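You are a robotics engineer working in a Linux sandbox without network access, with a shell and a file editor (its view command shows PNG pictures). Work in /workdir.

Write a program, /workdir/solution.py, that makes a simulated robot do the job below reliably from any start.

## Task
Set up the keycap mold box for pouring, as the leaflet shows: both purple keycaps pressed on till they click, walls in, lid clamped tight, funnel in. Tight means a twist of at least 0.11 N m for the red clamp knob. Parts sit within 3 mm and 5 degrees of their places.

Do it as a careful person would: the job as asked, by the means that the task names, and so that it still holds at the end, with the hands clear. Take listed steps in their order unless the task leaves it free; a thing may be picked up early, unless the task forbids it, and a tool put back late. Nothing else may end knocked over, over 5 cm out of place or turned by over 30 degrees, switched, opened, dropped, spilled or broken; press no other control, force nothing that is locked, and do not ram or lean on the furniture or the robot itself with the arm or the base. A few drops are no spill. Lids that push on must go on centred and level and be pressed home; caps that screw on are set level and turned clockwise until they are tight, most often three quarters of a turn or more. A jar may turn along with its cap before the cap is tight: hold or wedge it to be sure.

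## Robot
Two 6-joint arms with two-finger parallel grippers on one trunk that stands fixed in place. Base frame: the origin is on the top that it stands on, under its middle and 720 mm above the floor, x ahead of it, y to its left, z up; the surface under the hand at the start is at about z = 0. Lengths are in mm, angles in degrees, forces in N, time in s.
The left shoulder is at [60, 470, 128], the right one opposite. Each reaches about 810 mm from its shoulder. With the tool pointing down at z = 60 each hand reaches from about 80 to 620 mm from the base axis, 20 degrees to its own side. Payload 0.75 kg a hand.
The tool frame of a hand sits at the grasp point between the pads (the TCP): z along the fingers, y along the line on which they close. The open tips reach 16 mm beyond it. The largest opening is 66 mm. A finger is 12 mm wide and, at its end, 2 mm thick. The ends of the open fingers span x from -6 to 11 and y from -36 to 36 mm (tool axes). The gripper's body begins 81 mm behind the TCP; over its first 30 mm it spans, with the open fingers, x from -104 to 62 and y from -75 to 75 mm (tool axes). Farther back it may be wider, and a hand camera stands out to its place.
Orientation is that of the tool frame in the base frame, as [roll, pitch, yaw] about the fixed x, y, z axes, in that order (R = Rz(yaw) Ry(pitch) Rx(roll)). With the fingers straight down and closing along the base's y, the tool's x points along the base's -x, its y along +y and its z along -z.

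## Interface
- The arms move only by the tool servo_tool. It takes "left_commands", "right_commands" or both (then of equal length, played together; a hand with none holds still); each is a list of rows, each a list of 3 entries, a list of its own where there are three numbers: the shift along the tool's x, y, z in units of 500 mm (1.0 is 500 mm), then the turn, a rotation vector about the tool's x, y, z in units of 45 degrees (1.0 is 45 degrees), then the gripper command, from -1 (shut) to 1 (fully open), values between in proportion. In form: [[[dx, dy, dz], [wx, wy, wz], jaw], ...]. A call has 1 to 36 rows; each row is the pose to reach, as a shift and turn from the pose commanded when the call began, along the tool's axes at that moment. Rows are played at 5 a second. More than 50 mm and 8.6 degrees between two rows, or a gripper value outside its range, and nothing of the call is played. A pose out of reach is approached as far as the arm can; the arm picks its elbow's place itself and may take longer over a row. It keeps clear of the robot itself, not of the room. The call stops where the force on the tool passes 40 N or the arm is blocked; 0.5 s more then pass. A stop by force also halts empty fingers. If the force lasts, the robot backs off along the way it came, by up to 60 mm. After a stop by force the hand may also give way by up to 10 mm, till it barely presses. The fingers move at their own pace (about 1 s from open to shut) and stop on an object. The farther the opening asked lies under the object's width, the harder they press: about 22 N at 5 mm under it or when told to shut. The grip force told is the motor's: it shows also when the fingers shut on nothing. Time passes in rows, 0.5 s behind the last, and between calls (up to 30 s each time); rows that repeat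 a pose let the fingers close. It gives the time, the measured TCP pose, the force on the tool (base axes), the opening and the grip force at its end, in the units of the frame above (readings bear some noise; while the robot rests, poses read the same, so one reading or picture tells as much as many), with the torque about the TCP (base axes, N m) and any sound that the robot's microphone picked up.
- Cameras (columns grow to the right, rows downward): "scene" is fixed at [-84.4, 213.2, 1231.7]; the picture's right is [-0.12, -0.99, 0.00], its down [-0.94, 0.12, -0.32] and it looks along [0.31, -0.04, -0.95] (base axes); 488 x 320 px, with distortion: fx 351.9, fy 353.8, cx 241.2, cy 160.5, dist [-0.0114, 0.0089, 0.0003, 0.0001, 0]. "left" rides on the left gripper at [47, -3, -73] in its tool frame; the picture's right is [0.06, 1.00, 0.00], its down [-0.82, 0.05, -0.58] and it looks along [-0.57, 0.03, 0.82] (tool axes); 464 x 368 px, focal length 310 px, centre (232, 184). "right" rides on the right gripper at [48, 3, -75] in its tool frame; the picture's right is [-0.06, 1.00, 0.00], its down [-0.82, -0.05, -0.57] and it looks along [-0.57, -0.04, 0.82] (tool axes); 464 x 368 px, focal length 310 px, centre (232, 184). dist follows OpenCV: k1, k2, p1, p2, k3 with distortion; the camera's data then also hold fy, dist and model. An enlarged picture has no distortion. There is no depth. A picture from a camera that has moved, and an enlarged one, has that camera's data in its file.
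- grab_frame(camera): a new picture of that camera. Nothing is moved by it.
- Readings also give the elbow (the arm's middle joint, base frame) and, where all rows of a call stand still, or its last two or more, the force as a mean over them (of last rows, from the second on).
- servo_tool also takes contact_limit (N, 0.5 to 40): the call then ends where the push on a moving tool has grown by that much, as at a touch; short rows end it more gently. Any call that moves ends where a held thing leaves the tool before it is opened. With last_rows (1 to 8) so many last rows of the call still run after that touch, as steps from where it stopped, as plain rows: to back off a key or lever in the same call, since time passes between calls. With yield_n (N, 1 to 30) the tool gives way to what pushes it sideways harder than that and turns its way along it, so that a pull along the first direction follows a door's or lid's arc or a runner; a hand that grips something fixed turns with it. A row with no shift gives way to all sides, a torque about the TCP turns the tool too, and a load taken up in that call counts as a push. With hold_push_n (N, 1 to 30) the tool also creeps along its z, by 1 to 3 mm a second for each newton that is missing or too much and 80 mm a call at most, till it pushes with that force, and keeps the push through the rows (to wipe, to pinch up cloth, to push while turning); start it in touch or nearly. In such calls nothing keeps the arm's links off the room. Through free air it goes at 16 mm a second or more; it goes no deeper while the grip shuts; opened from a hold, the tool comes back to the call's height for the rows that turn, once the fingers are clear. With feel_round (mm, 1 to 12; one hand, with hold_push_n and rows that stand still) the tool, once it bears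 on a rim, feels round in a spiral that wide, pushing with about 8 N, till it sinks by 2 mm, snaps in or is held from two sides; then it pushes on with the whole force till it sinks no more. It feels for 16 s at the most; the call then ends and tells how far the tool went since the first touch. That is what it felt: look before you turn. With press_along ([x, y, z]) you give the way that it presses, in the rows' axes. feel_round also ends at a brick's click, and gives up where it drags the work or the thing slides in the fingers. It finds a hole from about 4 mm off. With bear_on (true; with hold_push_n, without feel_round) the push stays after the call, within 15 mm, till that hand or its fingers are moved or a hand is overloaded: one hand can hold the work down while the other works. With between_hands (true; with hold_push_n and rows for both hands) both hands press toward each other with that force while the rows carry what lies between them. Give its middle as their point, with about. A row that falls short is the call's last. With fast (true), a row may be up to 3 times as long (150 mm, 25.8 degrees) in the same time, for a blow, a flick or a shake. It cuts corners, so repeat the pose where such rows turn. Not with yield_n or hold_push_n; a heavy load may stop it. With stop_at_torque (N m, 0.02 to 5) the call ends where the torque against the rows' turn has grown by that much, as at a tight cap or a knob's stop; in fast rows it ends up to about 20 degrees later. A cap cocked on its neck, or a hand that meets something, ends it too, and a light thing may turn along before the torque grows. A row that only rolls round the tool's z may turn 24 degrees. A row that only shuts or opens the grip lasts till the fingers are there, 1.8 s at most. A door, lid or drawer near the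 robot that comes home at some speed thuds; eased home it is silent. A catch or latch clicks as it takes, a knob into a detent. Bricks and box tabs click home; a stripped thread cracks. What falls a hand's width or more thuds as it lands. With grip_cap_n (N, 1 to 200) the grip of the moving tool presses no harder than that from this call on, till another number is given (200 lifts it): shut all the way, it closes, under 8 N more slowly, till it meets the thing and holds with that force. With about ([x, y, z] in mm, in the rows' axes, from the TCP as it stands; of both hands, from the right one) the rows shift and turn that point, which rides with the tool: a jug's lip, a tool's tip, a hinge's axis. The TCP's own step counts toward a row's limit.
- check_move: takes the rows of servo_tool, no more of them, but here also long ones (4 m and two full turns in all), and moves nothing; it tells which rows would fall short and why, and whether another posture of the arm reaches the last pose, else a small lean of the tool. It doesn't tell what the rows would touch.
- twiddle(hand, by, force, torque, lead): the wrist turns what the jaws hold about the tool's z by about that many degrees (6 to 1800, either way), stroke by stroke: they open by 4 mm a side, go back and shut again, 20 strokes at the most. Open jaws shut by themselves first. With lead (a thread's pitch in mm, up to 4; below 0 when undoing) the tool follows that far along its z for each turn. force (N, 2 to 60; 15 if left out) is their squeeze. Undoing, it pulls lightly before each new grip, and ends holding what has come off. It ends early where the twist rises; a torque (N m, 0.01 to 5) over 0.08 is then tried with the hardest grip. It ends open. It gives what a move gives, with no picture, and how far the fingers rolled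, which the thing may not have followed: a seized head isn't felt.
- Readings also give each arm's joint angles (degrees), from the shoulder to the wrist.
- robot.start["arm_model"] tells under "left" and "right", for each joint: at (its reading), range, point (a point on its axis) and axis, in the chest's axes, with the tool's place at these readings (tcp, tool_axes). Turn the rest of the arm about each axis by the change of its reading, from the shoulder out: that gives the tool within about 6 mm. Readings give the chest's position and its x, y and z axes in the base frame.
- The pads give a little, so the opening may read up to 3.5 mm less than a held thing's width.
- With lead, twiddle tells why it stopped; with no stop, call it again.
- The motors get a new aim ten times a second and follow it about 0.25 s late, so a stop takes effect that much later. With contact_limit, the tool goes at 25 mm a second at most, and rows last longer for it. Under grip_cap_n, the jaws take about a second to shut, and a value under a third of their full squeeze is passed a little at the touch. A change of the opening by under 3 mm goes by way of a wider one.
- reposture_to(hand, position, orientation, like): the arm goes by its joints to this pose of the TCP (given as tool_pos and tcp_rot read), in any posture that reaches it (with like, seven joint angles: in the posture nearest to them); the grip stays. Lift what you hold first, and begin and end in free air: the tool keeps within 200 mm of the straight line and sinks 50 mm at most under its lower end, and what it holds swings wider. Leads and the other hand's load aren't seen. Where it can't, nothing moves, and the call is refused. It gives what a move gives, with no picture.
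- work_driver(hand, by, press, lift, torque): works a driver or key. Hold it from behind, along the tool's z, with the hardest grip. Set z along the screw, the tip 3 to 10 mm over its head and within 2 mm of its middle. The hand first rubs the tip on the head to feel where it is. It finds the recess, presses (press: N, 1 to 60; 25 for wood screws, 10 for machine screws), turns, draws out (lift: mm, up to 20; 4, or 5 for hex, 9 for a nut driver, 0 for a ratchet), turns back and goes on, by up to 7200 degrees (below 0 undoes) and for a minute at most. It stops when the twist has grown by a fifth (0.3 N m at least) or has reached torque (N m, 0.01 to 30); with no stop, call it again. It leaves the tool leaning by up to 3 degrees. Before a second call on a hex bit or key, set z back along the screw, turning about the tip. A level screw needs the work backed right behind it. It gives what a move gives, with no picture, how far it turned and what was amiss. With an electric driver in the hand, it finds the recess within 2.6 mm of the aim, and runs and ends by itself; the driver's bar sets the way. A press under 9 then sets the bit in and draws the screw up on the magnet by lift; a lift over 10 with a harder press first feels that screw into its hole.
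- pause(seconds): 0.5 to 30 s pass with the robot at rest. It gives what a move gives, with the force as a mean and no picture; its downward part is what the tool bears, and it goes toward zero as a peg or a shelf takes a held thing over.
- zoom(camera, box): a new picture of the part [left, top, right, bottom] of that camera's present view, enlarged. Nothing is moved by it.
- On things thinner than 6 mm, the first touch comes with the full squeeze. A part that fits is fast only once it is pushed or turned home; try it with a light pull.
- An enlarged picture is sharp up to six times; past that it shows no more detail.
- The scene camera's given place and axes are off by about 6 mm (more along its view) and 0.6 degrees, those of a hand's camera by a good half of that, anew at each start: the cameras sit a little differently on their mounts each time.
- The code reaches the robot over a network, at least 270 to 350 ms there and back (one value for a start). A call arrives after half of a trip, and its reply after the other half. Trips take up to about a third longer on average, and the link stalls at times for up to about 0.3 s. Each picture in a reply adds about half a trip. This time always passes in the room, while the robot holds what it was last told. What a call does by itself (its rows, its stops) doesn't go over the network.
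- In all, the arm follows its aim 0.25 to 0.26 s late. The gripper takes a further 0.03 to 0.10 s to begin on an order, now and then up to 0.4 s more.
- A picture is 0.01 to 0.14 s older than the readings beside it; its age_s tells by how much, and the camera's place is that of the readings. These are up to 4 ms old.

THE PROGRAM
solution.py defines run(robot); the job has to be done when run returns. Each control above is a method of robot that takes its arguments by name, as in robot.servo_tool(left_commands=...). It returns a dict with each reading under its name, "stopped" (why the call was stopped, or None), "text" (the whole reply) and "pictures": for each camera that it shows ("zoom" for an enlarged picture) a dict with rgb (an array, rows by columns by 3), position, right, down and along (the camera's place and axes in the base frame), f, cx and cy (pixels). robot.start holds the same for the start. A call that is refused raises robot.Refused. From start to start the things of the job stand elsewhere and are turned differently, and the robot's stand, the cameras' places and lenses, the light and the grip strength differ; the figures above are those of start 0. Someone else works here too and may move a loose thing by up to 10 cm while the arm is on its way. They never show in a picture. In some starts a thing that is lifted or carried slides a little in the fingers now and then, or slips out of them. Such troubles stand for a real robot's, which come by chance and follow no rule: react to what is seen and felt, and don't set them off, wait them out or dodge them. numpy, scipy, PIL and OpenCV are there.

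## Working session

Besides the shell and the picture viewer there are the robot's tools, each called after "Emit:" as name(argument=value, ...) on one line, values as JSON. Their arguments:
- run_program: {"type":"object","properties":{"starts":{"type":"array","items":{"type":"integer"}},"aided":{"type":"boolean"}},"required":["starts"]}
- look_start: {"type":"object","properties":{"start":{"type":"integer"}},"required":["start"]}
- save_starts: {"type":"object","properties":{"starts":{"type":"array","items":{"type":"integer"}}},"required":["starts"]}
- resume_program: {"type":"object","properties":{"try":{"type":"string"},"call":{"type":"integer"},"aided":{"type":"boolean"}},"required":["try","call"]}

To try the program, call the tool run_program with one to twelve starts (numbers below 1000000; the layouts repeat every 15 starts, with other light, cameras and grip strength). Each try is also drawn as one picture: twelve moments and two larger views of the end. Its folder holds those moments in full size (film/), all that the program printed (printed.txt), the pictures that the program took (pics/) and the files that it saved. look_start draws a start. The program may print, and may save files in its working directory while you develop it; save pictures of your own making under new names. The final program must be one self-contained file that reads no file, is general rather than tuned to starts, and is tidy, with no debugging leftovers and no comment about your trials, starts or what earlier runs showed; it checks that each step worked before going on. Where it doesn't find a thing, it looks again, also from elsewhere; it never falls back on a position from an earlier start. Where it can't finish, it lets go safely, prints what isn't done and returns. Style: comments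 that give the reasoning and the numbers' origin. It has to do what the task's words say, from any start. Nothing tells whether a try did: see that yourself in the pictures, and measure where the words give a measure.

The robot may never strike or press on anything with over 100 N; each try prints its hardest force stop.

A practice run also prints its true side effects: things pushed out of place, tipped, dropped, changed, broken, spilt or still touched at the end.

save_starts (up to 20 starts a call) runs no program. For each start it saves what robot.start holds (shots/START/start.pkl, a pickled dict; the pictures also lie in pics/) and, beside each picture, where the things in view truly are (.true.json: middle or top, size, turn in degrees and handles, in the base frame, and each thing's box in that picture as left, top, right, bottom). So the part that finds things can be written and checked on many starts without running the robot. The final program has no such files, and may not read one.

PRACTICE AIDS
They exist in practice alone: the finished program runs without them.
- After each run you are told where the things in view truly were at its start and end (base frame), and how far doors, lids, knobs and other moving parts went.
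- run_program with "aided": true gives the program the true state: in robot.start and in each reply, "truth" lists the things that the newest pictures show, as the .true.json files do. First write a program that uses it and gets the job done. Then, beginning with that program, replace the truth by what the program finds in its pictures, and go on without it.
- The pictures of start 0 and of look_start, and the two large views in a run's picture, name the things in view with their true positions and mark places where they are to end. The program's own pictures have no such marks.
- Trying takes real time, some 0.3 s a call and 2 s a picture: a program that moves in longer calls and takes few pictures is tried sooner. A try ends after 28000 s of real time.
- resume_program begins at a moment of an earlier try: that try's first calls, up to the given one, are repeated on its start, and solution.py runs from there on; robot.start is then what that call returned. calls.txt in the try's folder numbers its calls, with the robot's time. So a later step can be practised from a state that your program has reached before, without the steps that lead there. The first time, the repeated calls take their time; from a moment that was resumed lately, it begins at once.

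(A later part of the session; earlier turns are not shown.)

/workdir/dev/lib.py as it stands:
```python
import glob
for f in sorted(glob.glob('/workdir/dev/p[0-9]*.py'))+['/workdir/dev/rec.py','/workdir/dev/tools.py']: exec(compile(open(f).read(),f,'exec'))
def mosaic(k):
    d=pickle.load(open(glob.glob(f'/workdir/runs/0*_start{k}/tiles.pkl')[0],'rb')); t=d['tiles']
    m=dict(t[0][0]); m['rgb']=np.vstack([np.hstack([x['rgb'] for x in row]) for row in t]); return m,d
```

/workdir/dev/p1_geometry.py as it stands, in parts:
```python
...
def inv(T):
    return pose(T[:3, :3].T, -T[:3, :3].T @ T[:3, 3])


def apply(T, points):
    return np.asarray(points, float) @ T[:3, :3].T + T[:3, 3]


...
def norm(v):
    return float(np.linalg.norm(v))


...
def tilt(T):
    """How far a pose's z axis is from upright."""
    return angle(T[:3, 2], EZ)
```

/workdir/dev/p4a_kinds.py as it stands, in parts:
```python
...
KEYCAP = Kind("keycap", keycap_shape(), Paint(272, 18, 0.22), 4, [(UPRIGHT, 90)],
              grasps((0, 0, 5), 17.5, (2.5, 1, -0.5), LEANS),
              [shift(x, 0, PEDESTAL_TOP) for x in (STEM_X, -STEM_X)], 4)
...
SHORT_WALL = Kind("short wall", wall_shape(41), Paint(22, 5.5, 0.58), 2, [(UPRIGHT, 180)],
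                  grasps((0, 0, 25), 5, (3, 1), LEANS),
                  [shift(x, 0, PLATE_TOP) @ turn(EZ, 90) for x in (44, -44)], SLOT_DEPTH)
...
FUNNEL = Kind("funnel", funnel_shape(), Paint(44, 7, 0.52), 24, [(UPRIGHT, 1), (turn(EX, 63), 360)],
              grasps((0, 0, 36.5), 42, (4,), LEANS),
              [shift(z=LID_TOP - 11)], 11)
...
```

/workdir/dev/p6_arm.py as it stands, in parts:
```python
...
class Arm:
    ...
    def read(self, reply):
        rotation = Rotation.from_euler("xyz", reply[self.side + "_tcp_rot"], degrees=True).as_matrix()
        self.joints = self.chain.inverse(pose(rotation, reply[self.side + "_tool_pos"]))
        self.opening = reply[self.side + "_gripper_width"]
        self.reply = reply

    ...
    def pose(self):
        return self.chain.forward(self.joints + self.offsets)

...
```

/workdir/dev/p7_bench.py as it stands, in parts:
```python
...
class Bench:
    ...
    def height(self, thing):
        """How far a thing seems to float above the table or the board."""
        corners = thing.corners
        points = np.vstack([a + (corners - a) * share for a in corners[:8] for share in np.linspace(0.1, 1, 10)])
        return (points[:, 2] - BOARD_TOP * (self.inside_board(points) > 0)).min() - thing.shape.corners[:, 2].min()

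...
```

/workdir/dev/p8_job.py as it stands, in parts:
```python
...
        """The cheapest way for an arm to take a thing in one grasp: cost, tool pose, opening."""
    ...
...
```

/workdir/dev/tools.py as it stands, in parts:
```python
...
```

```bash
        note("calibrated", arm.side, distance, thing is self.mold, len(poses), len(views), misfit, arm.offsets, thing.pose[:3, 3], tilt(thing.pose))
        if len(views) < 4 or misfit > 2:
            raise Trouble(f"the {arm.side} arm's pictures don't agree")
        return thing, shift(*(thing.pose - before)[:2, 3])

    def solve_offsets(self, arm, thing, views):
        """The offsets with which all views show the thing at one place, resting where it should."""
        usual = np.array([0.5, 0.6, 0.6, 1.0, 1.0, 3.0])      # degrees, from the task's 2 to 6 at the fingers
        guess = thing.pose
        level = guess[2, 3] - self.height(thing) + (RAIL_TOP - BOARD_TOP) * (thing.kind is LID)

        def misses(x):
            T = nudge(guess, x[6:])
            parts = [root @ difference(arm.chain.forward(q + x[:6]) @ seen, T) for q, seen, root in views]
            return np.concatenate(parts + [x[:6] / usual, [(T[2, 3] - level) / 0.7]])

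        result = least_squares(misses, np.r_[arm.offsets, np.zeros(6)], x_scale=[1] * 9 + [0.01] * 3)
        arm.offsets, thing.pose = result.x[:6], nudge(guess, result.x[6:])
        return float(np.sqrt(np.mean(result.fun ** 2)))

    def get_ready(self):
        """Calibrate the cameras and the arms, and find the things."""
        for arm in self.arms:
            if not arm.find_mount(self.robot.start["pictures"][arm.side]):
                note("mount doubtful", arm.side)
        self.survey()
        # What the first arm finds of one thing's place tells the scene camera's error for all.
        gauge, self.scene_error = self.calibrate(self.arms[1])
        for thing in self.things(gauge)[1:]:
            thing.pose = self.scene_error @ thing.pose
        self.calibrate(self.arms[0])
'''
open('/workdir/dev/p7_bench.py','w').write(s)
s=open('/workdir/dev/p3_models.py').read()
s=s.replace("BOARD_TOP = 7.0\n","BOARD_TOP, RAIL_TOP, BOARD_HALF = 7.0, 15.0, np.array([300.0, 110.0])\n").replace("s.box(300, 110, 0, BOARD_TOP)","s.box(*BOARD_HALF, 0, BOARD_TOP)").replace("s.box(4, 40, BOARD_TOP, 15,","s.box(4, 40, BOARD_TOP, RAIL_TOP,")
open('/workdir/dev/p3_models.py','w').write(s)
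E
cat > p8_job.py <<'E'
# ======================================================================================
# Planning how a part gets to its place
# ======================================================================================

# A plan's station is where the part is set down to be taken anew, or None if it goes straight in.
Plan = collections.namedtuple("Plan", "cost arm grasp pick opening station")


def above(T, low):
    """T raised so far that `low`, the height of its load's lowest point, clears everything."""
    return shift(z=max(CLEAR_HEIGHT - low, 25)) @ T


def drawn_back(T):
    """The tool drawn back along its fingers till their tips clear everything."""
    return T @ shift(z=-np.clip((CLEAR_HEIGHT + TIP_Z - T[2, 3]) / max(-T[2, 2], 0.6), 50, 110))


def strain(arm, poses):
    """What it costs an arm to take these poses: nothing with joints to spare, no end out of reach."""
    room = np.inf
    for T in poses:
        room = min(room, arm.room(T))
        if room < 0:
            return np.inf
    return max(12 - room, 0) / 6 + abs(arm.solve(poses[0])[5]) / 300


class Planner(Bench):
    def pick_options(self, arm, thing, grasp, without):
        """The cheapest way for an arm to take a thing in one grasp: cost, tool pose, opening."""
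        options = []
        for twin in thing.kind.twins:
            T = thing.pose @ twin @ grasp.pose
            if tilt(T) > 124 and abs(T[2, 1]) < 0.55:       # fingers at most 56 degrees from straight down, jaws about level
                cost = strain(arm, [T, drawn_back(T), shift(z=60) @ T]) + abs(T[2, 1]) * 6
                if cost < np.inf:
                    options.append((cost + np.abs(arm.solve(T) - arm.joints)[3:].max() / 200, T))
        best = np.inf, None, None
        raised = shift(z=np.clip(-self.height(thing), 0, 5)) if options else None
        for (cost, T), spare in itertools.product(sorted(options, key=lambda option: option[0]), (7, 4)):
            cost, opening = cost + (7 - spare) / 2, min(grasp.width + 2 * spare, OPEN)
            if cost < best[0] and all(self.clearance(raised @ T @ shift(z=-back), opening, without) > 1.2 for back in (0, 8, 30, 80)):
                cost += max(6 - self.clearance(shift(z=4) @ raised @ T, opening, without), 0) / 2
                if cost < best[0]:
                    best = cost, T, opening
        return best

    def place_options(self, arm, kind, held, width, target, without=None):
        """The cheapest way to bring a held part (its pose in the tool's frame) to a target: cost, twin."""
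        best = np.inf, None
        for twin in kind.twins:
            T = target @ twin @ inv(held)
            high = above(T, target[2, 3])
            cost = strain(arm, [T, high, shift(z=kind.entry + 25) @ T])
            if cost < best[0] and min(self.clearance(P, width + 4, without) for P in (T, high)) > 0.4:
                cost += max(4 - self.clearance(shift(z=3) @ T, width + 4, without), 0) / 2
                if cost < best[0]:
                    best = cost, twin
        return best

    def stations(self, thing):
        """Poses in which a part may be set down: on free spots near it, near the mold and between the arms."""
        kind, spots = thing.kind, []
        for x, y in itertools.product(range(120, 520, 20), range(-260, 440, 20)):
            inside = self.inside_board((x, y, 0))
            point = np.array([x, y, BOARD_TOP * (inside > 0)])
            room = min(other.shape.distance(apply(inv(other.pose), [point + 8.5 * EZ]) , 200) for other in self.things(thing)
                       if other is not self.board)
            spots.append((min(room, abs(inside) + 10) - kind.radius, point))
        free = [point for room, point in spots if room > min(45, max(spot[0] for spot in spots) - 10)]
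        points = {tuple(min(free, key=lambda point: norm(point - near))) for near in (thing.middle, self.mold.middle, (280, 0, 0))}
        return [Thing(kind.shape, kind.resting(attitude, np.array(point)), kind)
                for point in points for rest in kind.rests for attitude in kind.attitudes(rest, 30)]

    def plan(self, thing, place):
        """The first step of the cheapest way to bring a part to its place, or None."""
        kind, target = thing.kind, self.mold.pose @ place
        holds = list(itertools.product(self.arms, sorted(kind.grasps, key=lambda grasp: grasp.cost)))

        @functools.lru_cache(maxsize=None)
        def finish(index):
            arm, grasp = holds[index]
            return self.place_options(arm, kind, inv(grasp.pose), grasp.width, target, thing)[0] if grasp.direct else np.inf

        def cheapest(onward):
            best = Plan(np.inf, *[None] * 5)
            for index, (arm, grasp) in enumerate(holds):
                if grasp.cost < best.cost and onward(index)[0] + grasp.cost < best.cost:
                    cost, T, opening = self.pick_options(arm, thing, grasp, thing)
                    cost += grasp.cost + onward(index)[0]
                    if cost < best.cost:
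                        best = Plan(cost, arm, grasp, T, opening, onward(index)[1])
            return best if best.arm else None

        best = cheapest(lambda index: (finish(index), None))
        if best is None:
            # Work back from the place: what it costs to go on from each station, and from each hold.
            stations = self.stations(thing)
            links = np.array([[self.pick_options(arm, station, grasp, thing)[0] for arm, grasp in holds] for station in stations])
            onward = [(finish(index), None) for index in range(len(holds))]
            for _ in range(4):
                leave = (links + [cost + grasp.cost for (cost, _), (_, grasp) in zip(onward, holds)]).min(1)
                through = links + leave[:, None] + 10
                onward = [min(old, (column.min(), stations[column.argmin()]), key=lambda way: way[0])
                          for old, column in zip(onward, through.T)]
            best = cheapest(onward.__getitem__)
        return best
E
cat > p9_job.py <<'E'
# ======================================================================================
# The job
# ======================================================================================


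class Job(Planner):
    # ---------------------------------------------------------------- taking a part

    def find(self, kind):
        """A loose part of this kind; if none is known, look for one."""
        def known():
            return [thing for thing in self.loose if thing.kind is kind]

        if not known():
            self.notice(kind, self.overview())
        if not known():
            raise Trouble(f"no {kind.name} is to be seen")
        return max(known(), key=lambda thing: thing.score)

    def look_for(self, arm, thing):
        """Find a part anew from above it. Someone may have moved it."""
        kind, picture = thing.kind, arm.look()
        self.board.pose = fit(self.board.shape, self.board.pose, picture, 5, (2, 2, 0.1, 0.05, 0.05, 0.4), others=[self.mold.solid]).pose
        self.loose.remove(thing)
        if kind is LID:
            found = self.locate(thing, picture, 130)
            seen = [Thing(kind.shape, found.pose, kind, found.score)] * (found.score > 0.55)
            self.loose += seen
        else:
            seen = self.notice(kind, picture, 0.25)
        if not seen:
            show(picture, [self.board.solid], f"no {kind.name}")
            raise Trouble(f"the {kind.name} isn't where it was")
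        thing = min(seen, key=lambda one: norm(one.middle - thing.middle))
        self.settle(thing, picture, 3)
        show(picture, [one.solid for one in seen] + [self.board.solid], f"{kind.name} {[round(one.score, 2) for one in seen]}")
        return thing

    def pick(self, thing, place):
        """Take a part up, in a grasp that brings it to its place or on its way there."""
        kind = thing.kind
        plan = self.plan(thing, place)
        for _ in range(4):
            if plan is None:
                raise Trouble(f"no grasp takes the {kind.name} to its place")
            arm = plan.arm
            self.use(arm)
            arm.jaw = OPEN
            self.travel(arm, drawn_back(plan.pick))
            before, thing = thing, self.look_for(arm, thing)
            plan = self.plan(thing, place)
            if plan and plan.arm is arm and norm(thing.middle - before.middle) < 30:
                break
        else:
            raise Trouble(f"the {kind.name} doesn't stay in one place")
        arm.jaw = plan.opening
        self.travel(arm, drawn_back(plan.pick))
        arm.move(plan.pick @ shift(z=-32))
        arm.hold_still(2)
        picture = arm.look_at(thing.corners, 30)
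        self.settle(thing, picture, 4)
        show(picture, [thing.solid], f"close {thing.score:.2f}")
        T = min((thing.pose @ twin @ plan.grasp.pose for twin in kind.twins), key=lambda T: apart(T, plan.pick)[1])
        note("pick", kind.name, arm.side, round(plan.cost, 1), "lean", 180 - tilt(T), "tilt", tilt(thing.pose), "height", self.height(thing), d6(T, plan.pick), "station", plan.station is not None)
        truth(thing, arm)
        if thing.score < 0.45 or apart(T, plan.pick)[0] > 10:
            raise Trouble(f"the {kind.name} isn't where it was")
        if not arm.approach(T, -22 * T[:3, 2]):
            raise Trouble(f"the fingers met something on their way to the {kind.name}")
        held = inv(arm.pose) @ thing.pose @ (inv(thing.pose) @ T @ inv(plan.grasp.pose))
        note("  at", d6(arm.pose, T))
        arm.set_jaw(0)
        self.loose.remove(thing)
        # The fingers centre the part between them.
        held[1, 3] = inv(plan.grasp.pose)[1, 3]
        arm.load, arm.grasp = Thing(kind.shape, held, kind), plan.grasp
        note("  grip", arm.opening, arm.reply[arm.side + "_grip_force"], d6(arm.pose, T))
        self.check_grip(arm)
        arm.move(shift(z=14) @ T, 5)
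        arm.move(shift(z=60) @ T, 15)
        self.check_grip(arm)
        picture = arm.look_at(apply(arm.pose, arm.load.corners))
        if self.see_load(arm, picture) < 0.4:
            raise Trouble(f"the {kind.name} isn't in the fingers as it should be")
        show(picture, [(kind.shape, arm.pose @ arm.load.pose)], "held")
        return plan

    @staticmethod
    def check_grip(arm):
        # The pads give, so the opening reads up to 3.5 mm less than the part's width.
        if not -3.6 < arm.opening - arm.grasp.width < 2:
            raise Trouble(f"the fingers don't hold the {arm.load.kind.name}")

    @staticmethod
    def see_load(arm, picture):
        """Find how the part sits in the fingers, where it may have slid."""
        load = arm.load
        found = refit(load.shape, load.pose, picture.seen_from(arm.pose), 3, (1, 0.5, 1, 1, 1, 1), paint=load.kind.paint)
        note("  in hand", round(found.score, 2), found.count, d6(found.pose, load.pose))
        if found.score > 0.4:
            load.pose = found.pose
        return found.score

    # ---------------------------------------------------------------- putting it in

    def see_both(self, arm):
        """Find the held part and the mold in one picture, so that the arm's errors drop out."""
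        self.check_grip(arm)
        picture = arm.look()
        self.see_load(arm, picture)
        held = arm.load.shape, arm.pose @ arm.load.pose
        found = self.locate(self.mold, picture, 130, [held])
        note("  mold", round(found.score, 2), found.count, d6(found.pose, self.mold.pose))
        show(picture, [(self.mold.shape, found.pose), held], f"both {found.score:.2f}")
        if found.score < 0.55:
            raise Trouble("the mold isn't where it was")
        self.mold.pose = found.pose

    def tool_at(self, arm, place, height, x=0.0, y=0.0):
        """The tool's pose that holds the part this far from its place."""
        return self.mold.pose @ shift(x, y, height) @ place @ inv(arm.load.pose)

    def miss(self, arm, place):
        """How far the held part is beside its place, at the worst end of its foot, and how far above it."""
        kind = arm.load.kind
        foot = kind.shape.corners[kind.shape.corners[:, 2] < 1] * (not kind.round)
        off = apply(inv(self.mold.pose) @ arm.pose @ arm.load.pose, foot) - apply(place, foot)
        return np.linalg.norm(off[:, :2], axis=1).max(), off[:, 2].mean()

    def line_up(self, arm, place):
        """Bring the held part just above where it goes in, to within the 0.7 mm that the bevels take up."""
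        for _ in range(3):
            arm.approach(self.tool_at(arm, place, arm.load.kind.entry + 4), 18 * self.mold.pose[:3, 2])
            self.see_both(arm)
            note("  lined up", np.array(self.miss(arm, place)))
            truth(arm.load, arm, self.mold)
            if self.miss(arm, place)[0] < 0.7:
                break

    def work_down(self, arm, place, height, slack):
        """Press the held part down to within `slack` of a height, circling wider and wider if it catches."""
        for radius in (0, 1.5, 3):
            around = np.radians(np.arange(0, 720 * (radius > 0), 45))
            arm.go_on(*[self.tool_at(arm, place, height - 4, radius * np.cos(a), radius * np.sin(a)) for a in around],
                      self.tool_at(arm, place, height - 5))
            note("  down", height, radius, np.array(self.miss(arm, place)), arm.reply[arm.side + "_wrist_force"], arm.sounds)
            truth(arm.load, arm, self.mold)
            self.check_grip(arm)
            if self.miss(arm, place)[1] < height + slack:
                return True
        return False

    def insert(self, arm, place):
        """Bring the held part into its place."""
        kind = arm.load.kind
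        twin = self.place_options(arm, kind, arm.load.pose, arm.grasp.width, self.mold.pose @ place)[1]
        if twin is None:
            raise Trouble(f"the {kind.name} can't be put in as it is held")
        place = place @ twin
        self.travel(arm, above(self.tool_at(arm, place, 0), self.mold.pose[2, 3] + place[2, 3]))
        self.see_both(arm)
        for _ in range(5):
            self.line_up(arm, place)
            arm.sounds = []
            if kind is KEYCAP:
                self.work_down(arm, place, 0, 1.5)
                for depth in (8, 12, 16, 20):
                    if not arm.sounds:
                        arm.go_on(self.tool_at(arm, place, -depth))
                        note("  press", depth, np.array(self.miss(arm, place)), arm.reply[arm.side + "_wrist_force"], arm.sounds)
                        truth(arm.load, arm, self.mold)
                if arm.sounds or self.miss(arm, place)[1] < 1:
                    self.see_both(arm)
                    return
            elif self.work_down(arm, place, kind.entry - 5, 2.5) and self.work_down(arm, place, kind.seat - 1, 2.5):
                self.see_both(arm)
                note("  in", np.array(self.miss(arm, place)))
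                if self.miss(arm, place)[1] < kind.seat + 2:
                    return
            arm.move(self.tool_at(arm, place, kind.entry + 10), 5)
            self.see_both(arm)
        raise Trouble(f"the {kind.name} doesn't go in")

    def let_go(self, arm):
        """Ease the press, open the fingers a little and draw them back."""
        arm.go_on(shift(z=-0.5) @ arm.pose, step=4)
        arm.load = None
        arm.set_jaw(min(arm.grasp.width + 8, OPEN))

    def withdraw(self, arm):
        T = arm.pose
        arm.move(T @ shift(z=-15), 5)
        arm.move(drawn_back(T), 15)

    def put_down(self, arm, station):
        """Set the held part down on a free spot."""
        kind = arm.load.kind
        T = self.pick_options(arm, station, arm.grasp, None)[1]
        T = T @ inv(arm.grasp.pose) @ inv(arm.load.pose)
        self.travel(arm, above(T, station.pose[2, 3]))
        arm.approach(shift(z=2) @ T, 18 * EZ)
        arm.go_on(shift(z=-2) @ T, step=1)
        self.check_grip(arm)
        self.loose.append(station)
        self.let_go(arm)
        self.withdraw(arm)

    def tighten(self, arm, place):
        grasp = grasps((-TIP_X, 0, 7), 25.5, (3,), (0,))[0].pose
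        tools = [self.mold.pose @ shift(z=KNOB.seat) @ place @ twin @ grasp for twin in KNOB.twins]
        T = min(tools, key=lambda T: apart(T, arm.pose)[1])
        arm.set_jaw(36)
        arm.approach(T, 15 * EZ)
        turned = 0
        for stroke in range(10):
            arm.roll(arm.joints[5] - 160, 23)
            arm.go_on(shift(z=-0.9 * (stroke > 0)) @ arm.pose)
            arm.set_jaw(0)
            note("  stroke", stroke, arm.opening, arm.reply[arm.side + "_torque"]); truth(Thing(KNOB.shape, inv(grasp), KNOB), arm, self.mold)
            start = arm.joints[5]
            done = arm.roll(320, 10, stop_at_torque=0.15)
            turned += start - arm.joints[5]
            note("  turned", turned, arm.reply[arm.side + "_torque"], arm.sounds); truth(Thing(KNOB.shape, inv(grasp), KNOB), arm, self.mold)
            if not done:
                break
            arm.set_jaw(36)
        for k in range(10):
            if arm.joints[5] > -168:
                arm.roll(3, 3); arm.hold_still(2)
                note("  more", arm.aim[5], arm.joints[5], arm.reply[arm.side + "_torque"], arm.sounds); truth(Thing(KNOB.shape, inv(grasp), KNOB), arm, self.mold)
        arm.roll(arm.aim[5] - arm.joints[5], 5)
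        arm.set_jaw(36)

    def inspect(self, arm, kind, place):
        """Whether a part is seen to sit in its place."""
        arm.set_jaw(OPEN)
        picture = arm.look()
        found = self.locate(self.mold, picture, 30, [(kind.shape, self.mold.pose @ place)])
        if found.score > 0.55:
            self.mold.pose = found.pose
        part = fit(kind.shape, place, picture.seen_from(self.mold.pose), 4, (0.5, 0.5, 4, 1, 1, 1), kind.paint, [(self.mold.shape, np.eye(4))])
        note("  after", round(found.score, 2), round(part.score, 2), part.count, d6(part.pose, place))
        show(picture, [self.mold.solid, (kind.shape, self.mold.pose @ part.pose)], "after")
        return part.score > 0.5 and apart(part.pose, place)[0] < 2.5

    def recover(self):
        for arm in self.arms:
            if arm.load is not None:
                arm.load = None
                arm.set_jaw(OPEN)
            if arm.pose[2, 3] < 100:
                self.withdraw(arm)

    def install(self, kind, place):
        for _ in range(4):
            try:
                plan = self.pick(self.find(kind), place)
                arm = plan.arm
                if plan.station is not None:
                    self.put_down(arm, plan.station)
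                    continue
                self.insert(arm, place)
                self.let_go(arm)
                if kind is KNOB:
                    self.tighten(arm, place)
                self.withdraw(arm)
                good = self.inspect(arm, kind, place)
                print(kind.name, good, end="; ")
                self.mold.shape.add(kind.shape, place)
                self.fitted.append((kind, place))
                return
            except Trouble as trouble:
                print("!", trouble, end="; ")
                note("TROUBLE", trouble)
                dump(self)
                self.recover()


def work(robot):
    job = Job(robot)
    job.get_ready()
    for kind in KINDS:
        for place in kind.places:
            note("=====", kind.name)
            job.install(kind, place)
    job.overview()
E
python3 - <<'E'
s=open('/workdir/dev/rec.py').read()
s=s.replace("r = f(**kw); s.n += 1\n","r = f(**kw); s.n += 1; s.last = r\n")
s=s.replace("round(x, 2) if isinstance(x, float) else x","round(float(x), 2) if isinstance(x, float) else x")
s+='''
NAMES = {'keycap': 'keycap', 'long wall': 'long mold', 'short wall': 'short mold', 'lid': 'mold lid', 'knob': 'knob', 'funnel': 'funnel'}
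def truth(thing, arm, mold=None):
    tr = ROBOT[0].last.get('truth')
    if not tr: return
    mid = thing.middle if mold is None else apply(arm.pose, thing.middle)
    c = [a for a in tr if NAMES[thing.kind.name] in a['name']]
    if not c: return
    a = min(c, key=lambda a: norm(mid - a['centre'])); b = [b for b in tr if 'box base' in b['name']]
    if mold is None or not b: return note('    TRUE', a['centre'], a['yaw'], a['tilt'], 'est-true', mid - a['centre'])
    b = b[0]; rel = apply(turn(EZ, -b['yaw']), np.array(a['centre']) - b['centre']) + [0, 0, 33]
    note('    TRUE rel', rel, 'yaw', a['yaw'] - b['yaw'], 'tilt', a['tilt'], 'base', b['centre'], b['yaw'], b['tilt'], 'est rel', apply(inv(mold.pose), mid))
DUMPS = []
def dump(J):
    DUMPS.append(1)
    keep(f'state{len(DUMPS)}', dict(arms=[dict(offsets=a.offsets, mount=a.mount, joints=a.joints) for a in J.arms], leaflet=J.leaflet.pose, board=J.board.pose, mold=J.mold.pose,
        loose=[(t.kind.name, t.pose, t.score) for t in J.loose], fitted=[(k.name, p) for k, p in J.fitted]))
'''
open('/workdir/dev/rec.py','w').write(s)
E
./build.sh rec.py && python3 -c "
exec(open('/workdir/solution.py').read()); print('ok')"
cat >> tools.py <<'E'
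def note(*a): pass
def show(*a): pass
def truth_job(k):
    """a Job for layout k with the true poses"""
    S=pickle.load(open(f'/workdir/shots/{k}/start.pkl','rb'))
    class R: start=S
    J=Job(R); tr={}
    for f in glob.glob(f'/workdir/shots/{k}/**/*.true.json',recursive=True):
        d=json.load(open(f)); d=d if isinstance(d,list) else [v for v in d.values() if isinstance(v,list)][0]
        for a in d: tr[(a['name'],tuple(a['centre']))]=a
    for a in tr.values():
        n=a['name']; c=a['centre']; 
        if 'leaflet' in n: J.leaflet=Thing(leaflet_shape(),shift(c[0],c[1],0)@turn(EZ,a['yaw']))
        elif 'board' in n: J.board=Thing(board_shape(),shift(c[0],c[1],0)@turn(EZ,a['yaw']))
        elif 'box base' in n: J.mold=Thing(base_shape(),shift(c[0],c[1],c[2]-33)@turn(EZ,a['yaw']))
        for kind in KINDS:
            if NAMES[kind.name] in n:
                att=turn(EZ,a['yaw'])@(turn(EX,63) if a['tilt']>50 else np.eye(4))
                J.loose.append(Thing(kind.shape,kind.resting(att,np.array([c[0],c[1],a['foot_top_z'][0]])),kind))
    return J
E
cat > t2.py <<'E'
exec(open('/workdir/dev/lib.py').read())
for k in map(int,sys.argv[1:]):
    J=truth_job(k); out=[]
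    if J.board is None or J.mold is None or J.leaflet is None: print(k,'missing'); continue
    for kind in KINDS:
        for place in kind.places:
            c=[t for t in J.loose if t.kind is kind]
            if c:
                t0=time.time(); p=J.plan(c[0],place); J.loose.remove(c[0])
                out.append(f"{kind.name[:5]}:"+(f"{p.arm.side[0]}{p.cost:.1f}/{180-tilt(p.pick):.0f}{'S' if p.station else ''}" if p else 'NONE')+(f"({time.time()-t0:.0f}s)" if time.time()-t0>1.5 else ''))
            else: out.append('?')
            J.mold.shape.add(kind.shape,place)
    print(k,*out,flush=True)
E
(python3 t2.py 0 1 2 3 4 5 6 7 & python3 t2.py 8 9 10 11 12 13 14; wait)
```

```text
ok
8 keyca:l0.5/0 ? long :l0.9/0 long :l0.9/0 short:l0.6/0 short:l0.6/0 lid:l1.3/12 knob:l0.2/0 knob:r2.5/24(2s) funne:l0.2/0
0 keyca:l0.3/0 keyca:l0.4/0 long :l0.8/0 long :l0.7/0 short:l0.9/0 short:l0.9/0 lid:r0.4/0 knob:l0.2/0 knob:l2.2/0(2s) funne:r0.2/0
9 keyca:l0.4/0 keyca:l1.9/12 long :l0.9/0 long :l0.8/0 short:l0.8/0 short:l0.8/0 lid:l2.0/12 knob:l1.1/12 knob:l1.0/12 funne:l0.3/0
1 missing
2 keyca:l0.4/0 ? long :l0.8/0 long :l0.7/0 short:l0.7/0 short:l0.6/0 lid:l1.2/12 knob:l0.3/0 knob:l0.4/0 funne:NONE(13s)
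10 keyca:l0.6/0 keyca:l0.5/0 long :l1.0/0 long :l0.9/0 short:l0.7/0 short:NONE(8s) lid:r0.8/0 knob:r0.3/0 knob:r1.4/12(3s) funne:l0.2/0
11 missing
12 keyca:l0.4/0 keyca:r0.5/0 long :l0.9/0 long :l0.8/0 short:l0.7/0 short:l0.6/0 lid:r0.9/0 knob:l0.2/0 knob:r0.3/0 funne:NONE(14s)
3 keyca:l0.7/0 keyca:l0.7/0 long :l1.0/0 long :l1.7/12 short:l1.2/0 short:l0.6/0 lid:r0.8/0 knob:r0.3/0 knob:r1.1/12(2s) funne:NONE(14s)
13 keyca:l0.9/0 keyca:l1.2/12 long :l0.7/0 long :l0.6/0 short:l0.8/0 short:l0.7/0 lid:l1.0/12 knob:l0.2/0 knob:l0.9/12 funne:l0.2/0
4 keyca:l0.6/0 keyca:l0.5/0 long :l0.9/0 long :l0.9/0 short:l0.7/0 short:l0.6/0 lid:l1.4/12 knob:l1.6/12 knob:l1.5/12 funne:l0.2/0
14 keyca:l0.4/0 keyca:l2.2/0 long :l0.9/0 long :l0.8/0 short:l0.8/0 short:l0.7/0 lid:l0.4/0 knob:l1.1/0 knob:l0.9/12 funne:l0.2/0
5 keyca:NONE(13s) keyca:l3.3/24 long :l0.8/0 long :l0.8/0 short:l0.9/0 short:l0.8/0 lid:l1.2/12 knob:l0.5/0 knob:l0.7/0 funne:l0.3/0
6 missing
7 keyca:l0.8/0 keyca:l0.6/0 long :l0.9/0 long :l0.8/0 short:l0.5/0 short:l0.4/0 lid:r1.6/12 knob:l0.2/0 knob:l0.1/0 funne:NONE(13s)
```

```bash
cd /workdir/dev && cat > t3.py <<'E'
exec(open('/workdir/dev/lib.py').read())
for k,kind in ((2,FUNNEL),(3,FUNNEL),(10,SHORT_WALL),(5,KEYCAP)):
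    J=truth_job(k)
    for t in [t for t in J.loose if t.kind is kind]:
        print(k,kind.name,t.middle,tilt(t.pose),J.height(t),[(o.kind.name,(o.middle-t.middle).round()) for o in J.loose if o is not t and norm(o.middle-t.middle)<60], apply(inv(J.mold.pose),t.middle))
        for arm in J.arms[:1]:
            print([(round(J.pick_options(arm,t,g,t)[0],1),round(J.place_options(arm,kind,inv(g.pose),g.width,J.mold.pose@kind.places[0],t)[0],1)) for g in kind.grasps])
E
python3 t3.py | sed 's/np.float64//g'; grep -l funnel ../shots/2/*/*.true.json ../shots/2/*.true.json 2>/dev/null | head -1 | xargs python3 -c "
import json,sys
d=json.load(open(sys.argv[1])); d=d if isinstance(d,list) else [v for v in d.values() if isinstance(v,list)][0]
print([a for a in d if 'funnel' in a['name']])"
```

```text
2 funnel [116.    79.    -2.77] 63.0 -18.0 [] [  61.   -159.     -9.77]
[(inf, (0.2)), (inf, (0.0)), (inf, (0.0)), (inf, (0.0)), (inf, (0.0)), (inf, (0.0)), (inf, (0.1))]
3 funnel [ 148.   -154.     -2.77] 63.0 -18.0 [] [ -53.   -103.     -7.77]
[(inf, (0.2)), (inf, (0.0)), (inf, (0.0)), (inf, (0.0)), (inf, (0.3)), (inf, (0.3)), (inf, (0.2))]
10 short wall [335. 278.  24.] 0.0 2.220446049250313e-16 [('short wall', array([-55.,   0.,   0.]))] [151.19 291.29  19.  ]
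[((1.1), inf), ((1.1), (2.1)), ((0.9), (0.1)), ((0.9), (0.3)), ((0.7), (0.1)), ((0.7), (0.2)), ((0.6), (0.1)), ((0.6), (0.1)), ((0.5), (0.1)), ((0.5), (0.1)), ((0.4), (1.2)), ((0.4), (1.1)), ((1.4), inf), ((0.8), inf)]
10 short wall [280. 278.  24.] 0.0 2.220446049250313e-16 [('short wall', array([55.,  0.,  0.]))] [ 96.4  286.49  19.  ]
[((1.1), inf), ((1.1), (2.1)), ((0.9), (0.1)), ((0.9), (0.3)), ((0.7), (0.1)), ((0.7), (0.2)), ((0.5), (0.1)), ((0.5), (0.1)), ((0.4), (0.1)), ((0.4), (0.1)), ((0.4), (1.2)), ((0.4), (1.1)), ((1.4), inf), ((0.9), inf)]
5 keycap [178.  450.    7.9] 0.0 0.0 [('keycap', array([ 5., 54.,  0.]))] [-281.3    -3.18    3.9 ]
[(inf, (2.1)), (inf, (2.1)), (inf, (2.0)), (inf, (1.0)), (inf, (1.0)), (inf, (0.9)), (inf, (0.1)), (inf, (0.1)), (inf, (0.1)), (inf, (0.1)), (inf, (0.1)), (inf, (0.1)), (inf, (0.5)), (inf, (0.5)), (inf, (0.5)), (inf, (1.3)), (inf, (1.3)), (inf, (1.2)), (inf, (2.3)), (inf, (2.0)), (inf, (2.0))]
5 keycap [183.  504.    7.9] 0.0 0.0 [('keycap', array([ -5., -54.,   0.]))] [-335.47   -5.74    3.9 ]
[(inf, (2.1)), (inf, (2.1)), (inf, (2.0)), (inf, (1.0)), (inf, (1.0)), (inf, (0.9)), (inf, (0.1)), (inf, (0.1)), (inf, (0.1)), (inf, (0.1)), (inf, (0.1)), (inf, (0.1)), (inf, (0.5)), (inf, (0.5)), (inf, (0.5)), (inf, (1.3)), ((0.3), (1.3)), ((0.3), (1.2)), (inf, (2.3)), ((0.6), (2.0)), ((0.2), (2.0))]
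[{'name': 'yellow pouring funnel', 'centre': [116.0, 79.0, 14.0], 'size': [42.0, 42.0, 42.0], 'yaw': -75.0, 'tilt': 62, 'foot_top_z': [-18.0, 47.0]}]
```

Emit:
run_program(starts=[1,4,2], aided=true)

```text
start 1: the program crashed; ended at 0 s after 0 calls; force stops 0; side effects: none; picture: runs/015_start1/film.png
truly, at the start (base frame, mm): mold box base middle [243.0, 150.0, 40.0], turned 82.0 degrees; long mold wall middle [332.0, 374.0, 24.0], turned -90.0 degrees; short mold wall middle [332.0, 282.0, 24.0], turned -90.0 degrees; long mold wall middle [277.0, 374.0, 24.0], turned -90.0 degrees; short mold wall middle [277.0, 282.0, 24.0], turned -90.0 degrees; white mold lid middle [312.0, -58.0, 18.0], turned -90.0 degrees; yellow pouring funnel middle [359.0, 99.0, 28.0], turned -73.0 degrees; purple master keycap middle [360.0, 344.0, 15.0], turned 130.0 degrees; red clamp knob middle [176.0, 26.0, 14.0], turned -153.0 degrees; purple master keycap middle [433.0, 190.0, 8.0], turned -163.0 degrees; red clamp knob middle [340.0, 217.0, 14.0], turned -128.0 degrees; folded purple t-shirt middle [321.0, -331.0, 31.0], turned -89.0 degrees; folded purple t-shirt middle [314.0, -326.0, 10.0], turned -91.0 degrees; teal t-shirt middle [556.0, -339.0, 28.0]; leaflet middle [523.0, 465.0, 133.0], turned -89.0 degrees; orange t-shirt middle [308.0, 619.0, 28.0]
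truly, at the end (base frame, mm): mold box base middle [243.0, 150.0, 40.0], turned 82.0 degrees; long mold wall middle [332.0, 374.0, 24.0], turned -90.0 degrees; short mold wall middle [332.0, 282.0, 24.0], turned -90.0 degrees; long mold wall middle [277.0, 374.0, 24.0], turned -90.0 degrees; short mold wall middle [277.0, 282.0, 24.0], turned -90.0 degrees; white mold lid middle [312.0, -58.0, 18.0], turned -90.0 degrees; yellow pouring funnel middle [359.0, 99.0, 28.0], turned -73.0 degrees; purple master keycap middle [360.0, 344.0, 15.0], turned 130.0 degrees; red clamp knob middle [176.0, 26.0, 14.0], turned -153.0 degrees; purple master keycap middle [433.0, 190.0, 8.0], turned -163.0 degrees; red clamp knob middle [340.0, 217.0, 14.0], turned -128.0 degrees; folded purple t-shirt middle [321.0, -331.0, 31.0], turned -89.0 degrees; folded purple t-shirt middle [314.0, -326.0, 10.0], turned -91.0 degrees; teal t-shirt middle [556.0, -339.0, 28.0]; leaflet middle [523.0, 465.0, 133.0], turned -89.0 degrees; orange t-shirt middle [308.0, 619.0, 28.0]
Traceback (most recent call last):
KeyError: 'run'

start 4: the program crashed; ended at 0 s after 0 calls; force stops 0; side effects: none; picture: runs/015_start4/film.png
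truly, at the start (base frame, mm): mold box base middle [307.0, 119.0, 40.0], turned 6.0 degrees; long mold wall middle [335.0, 370.0, 24.0], turned -90.0 degrees; short mold wall middle [335.0, 278.0, 24.0], turned -90.0 degrees; long mold wall middle [280.0, 370.0, 24.0], turned -90.0 degrees; short mold wall middle [280.0, 278.0, 24.0], turned -90.0 degrees; white mold lid middle [315.0, -63.0, 18.0], turned -90.0 degrees; yellow pouring funnel middle [151.0, 148.0, 21.0], turned -165.0 degrees; purple master keycap middle [91.0, 279.0, 8.0], turned -53.0 degrees; red clamp knob middle [167.0, -133.0, 14.0], turned 115.0 degrees; purple master keycap middle [363.0, 225.0, 15.0], turned 83.0 degrees; red clamp knob middle [460.0, 179.0, 7.0], turned -177.0 degrees; folded purple t-shirt middle [321.0, -331.0, 31.0], turned -89.0 degrees; folded purple t-shirt middle [314.0, -326.0, 10.0], turned -91.0 degrees; teal t-shirt middle [556.0, -339.0, 28.0]; mold box kit board middle [275.0, 140.0, 11.0], turned -90.0 degrees; leaflet middle [549.0, 447.0, 133.0], turned -88.0 degrees
truly, at the end (base frame, mm): mold box base middle [307.0, 119.0, 40.0], turned 6.0 degrees; long mold wall middle [335.0, 370.0, 24.0], turned -90.0 degrees; short mold wall middle [335.0, 278.0, 24.0], turned -90.0 degrees; long mold wall middle [280.0, 370.0, 24.0], turned -90.0 degrees; short mold wall middle [280.0, 278.0, 24.0], turned -90.0 degrees; white mold lid middle [315.0, -63.0, 18.0], turned -90.0 degrees; yellow pouring funnel middle [151.0, 148.0, 21.0], turned -165.0 degrees; purple master keycap middle [91.0, 279.0, 8.0], turned -53.0 degrees; red clamp knob middle [167.0, -133.0, 14.0], turned 115.0 degrees; purple master keycap middle [363.0, 225.0, 15.0], turned 83.0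 degrees; red clamp knob middle [460.0, 179.0, 7.0], turned -177.0 degrees; folded purple t-shirt middle [321.0, -331.0, 31.0], turned -89.0 degrees; folded purple t-shirt middle [314.0, -326.0, 10.0], turned -91.0 degrees; teal t-shirt middle [556.0, -339.0, 28.0]; mold box kit board middle [275.0, 140.0, 11.0], turned -90.0 degrees; leaflet middle [549.0, 447.0, 133.0], turned -88.0 degrees
Traceback (most recent call last):
KeyError: 'run'

start 2: the program crashed; ended at 0 s after 0 calls; force stops 0; side effects: none; picture: runs/015_start2/film.png
truly, at the start (base frame, mm): mold box base middle [275.0, 140.0, 40.0], turned -90.0 degrees; long mold wall middle [335.0, 370.0, 24.0], turned -90.0 degrees; short mold wall middle [335.0, 278.0, 24.0], turned -90.0 degrees; long mold wall middle [280.0, 370.0, 24.0], turned -90.0 degrees; short mold wall middle [280.0, 278.0, 24.0], turned -90.0 degrees; white mold lid middle [315.0, -63.0, 18.0], turned -90.0 degrees; yellow pouring funnel middle [116.0, 79.0, 14.0], turned -75.0 degrees; red clamp knob middle [233.0, 256.0, 14.0], turned -43.0 degrees; purple master keycap middle [467.0, 204.0, 8.0], turned -54.0 degrees; red clamp knob middle [400.0, 177.0, 7.0], turned -163.0 degrees; folded purple t-shirt middle [321.0, -331.0, 31.0], turned -89.0 degrees; folded purple t-shirt middle [314.0, -326.0, 10.0], turned -91.0 degrees; teal t-shirt middle [556.0, -339.0, 28.0]; leaflet middle [525.0, 540.0, 133.0], turned -90.0 degrees; orange t-shirt middle [308.0, 619.0, 28.0]; mold box kit board middle [275.0, 140.0, 11.0], turned -90.0 degrees
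truly, at the end (base frame, mm): mold box base middle [275.0, 140.0, 40.0], turned -90.0 degrees; long mold wall middle [335.0, 370.0, 24.0], turned -90.0 degrees; short mold wall middle [335.0, 278.0, 24.0], turned -90.0 degrees; long mold wall middle [280.0, 370.0, 24.0], turned -90.0 degrees; short mold wall middle [280.0, 278.0, 24.0], turned -90.0 degrees; white mold lid middle [315.0, -63.0, 18.0], turned -90.0 degrees; yellow pouring funnel middle [116.0, 79.0, 14.0], turned -75.0 degrees; red clamp knob middle [233.0, 256.0, 14.0], turned -43.0 degrees; purple master keycap middle [467.0, 204.0, 8.0], turned -54.0 degrees; red clamp knob middle [400.0, 177.0, 7.0], turned -163.0 degrees; folded purple t-shirt middle [321.0, -331.0, 31.0], turned -89.0 degrees; folded purple t-shirt middle [314.0, -326.0, 10.0], turned -91.0 degrees; teal t-shirt middle [556.0, -339.0, 28.0]; leaflet middle [525.0, 540.0, 133.0], turned -90.0 degrees; orange t-shirt middle [308.0, 619.0, 28.0]; mold box kit board middle [275.0, 140.0, 11.0], turned -90.0 degrees
Traceback (most recent call last):
KeyError: 'run'
```

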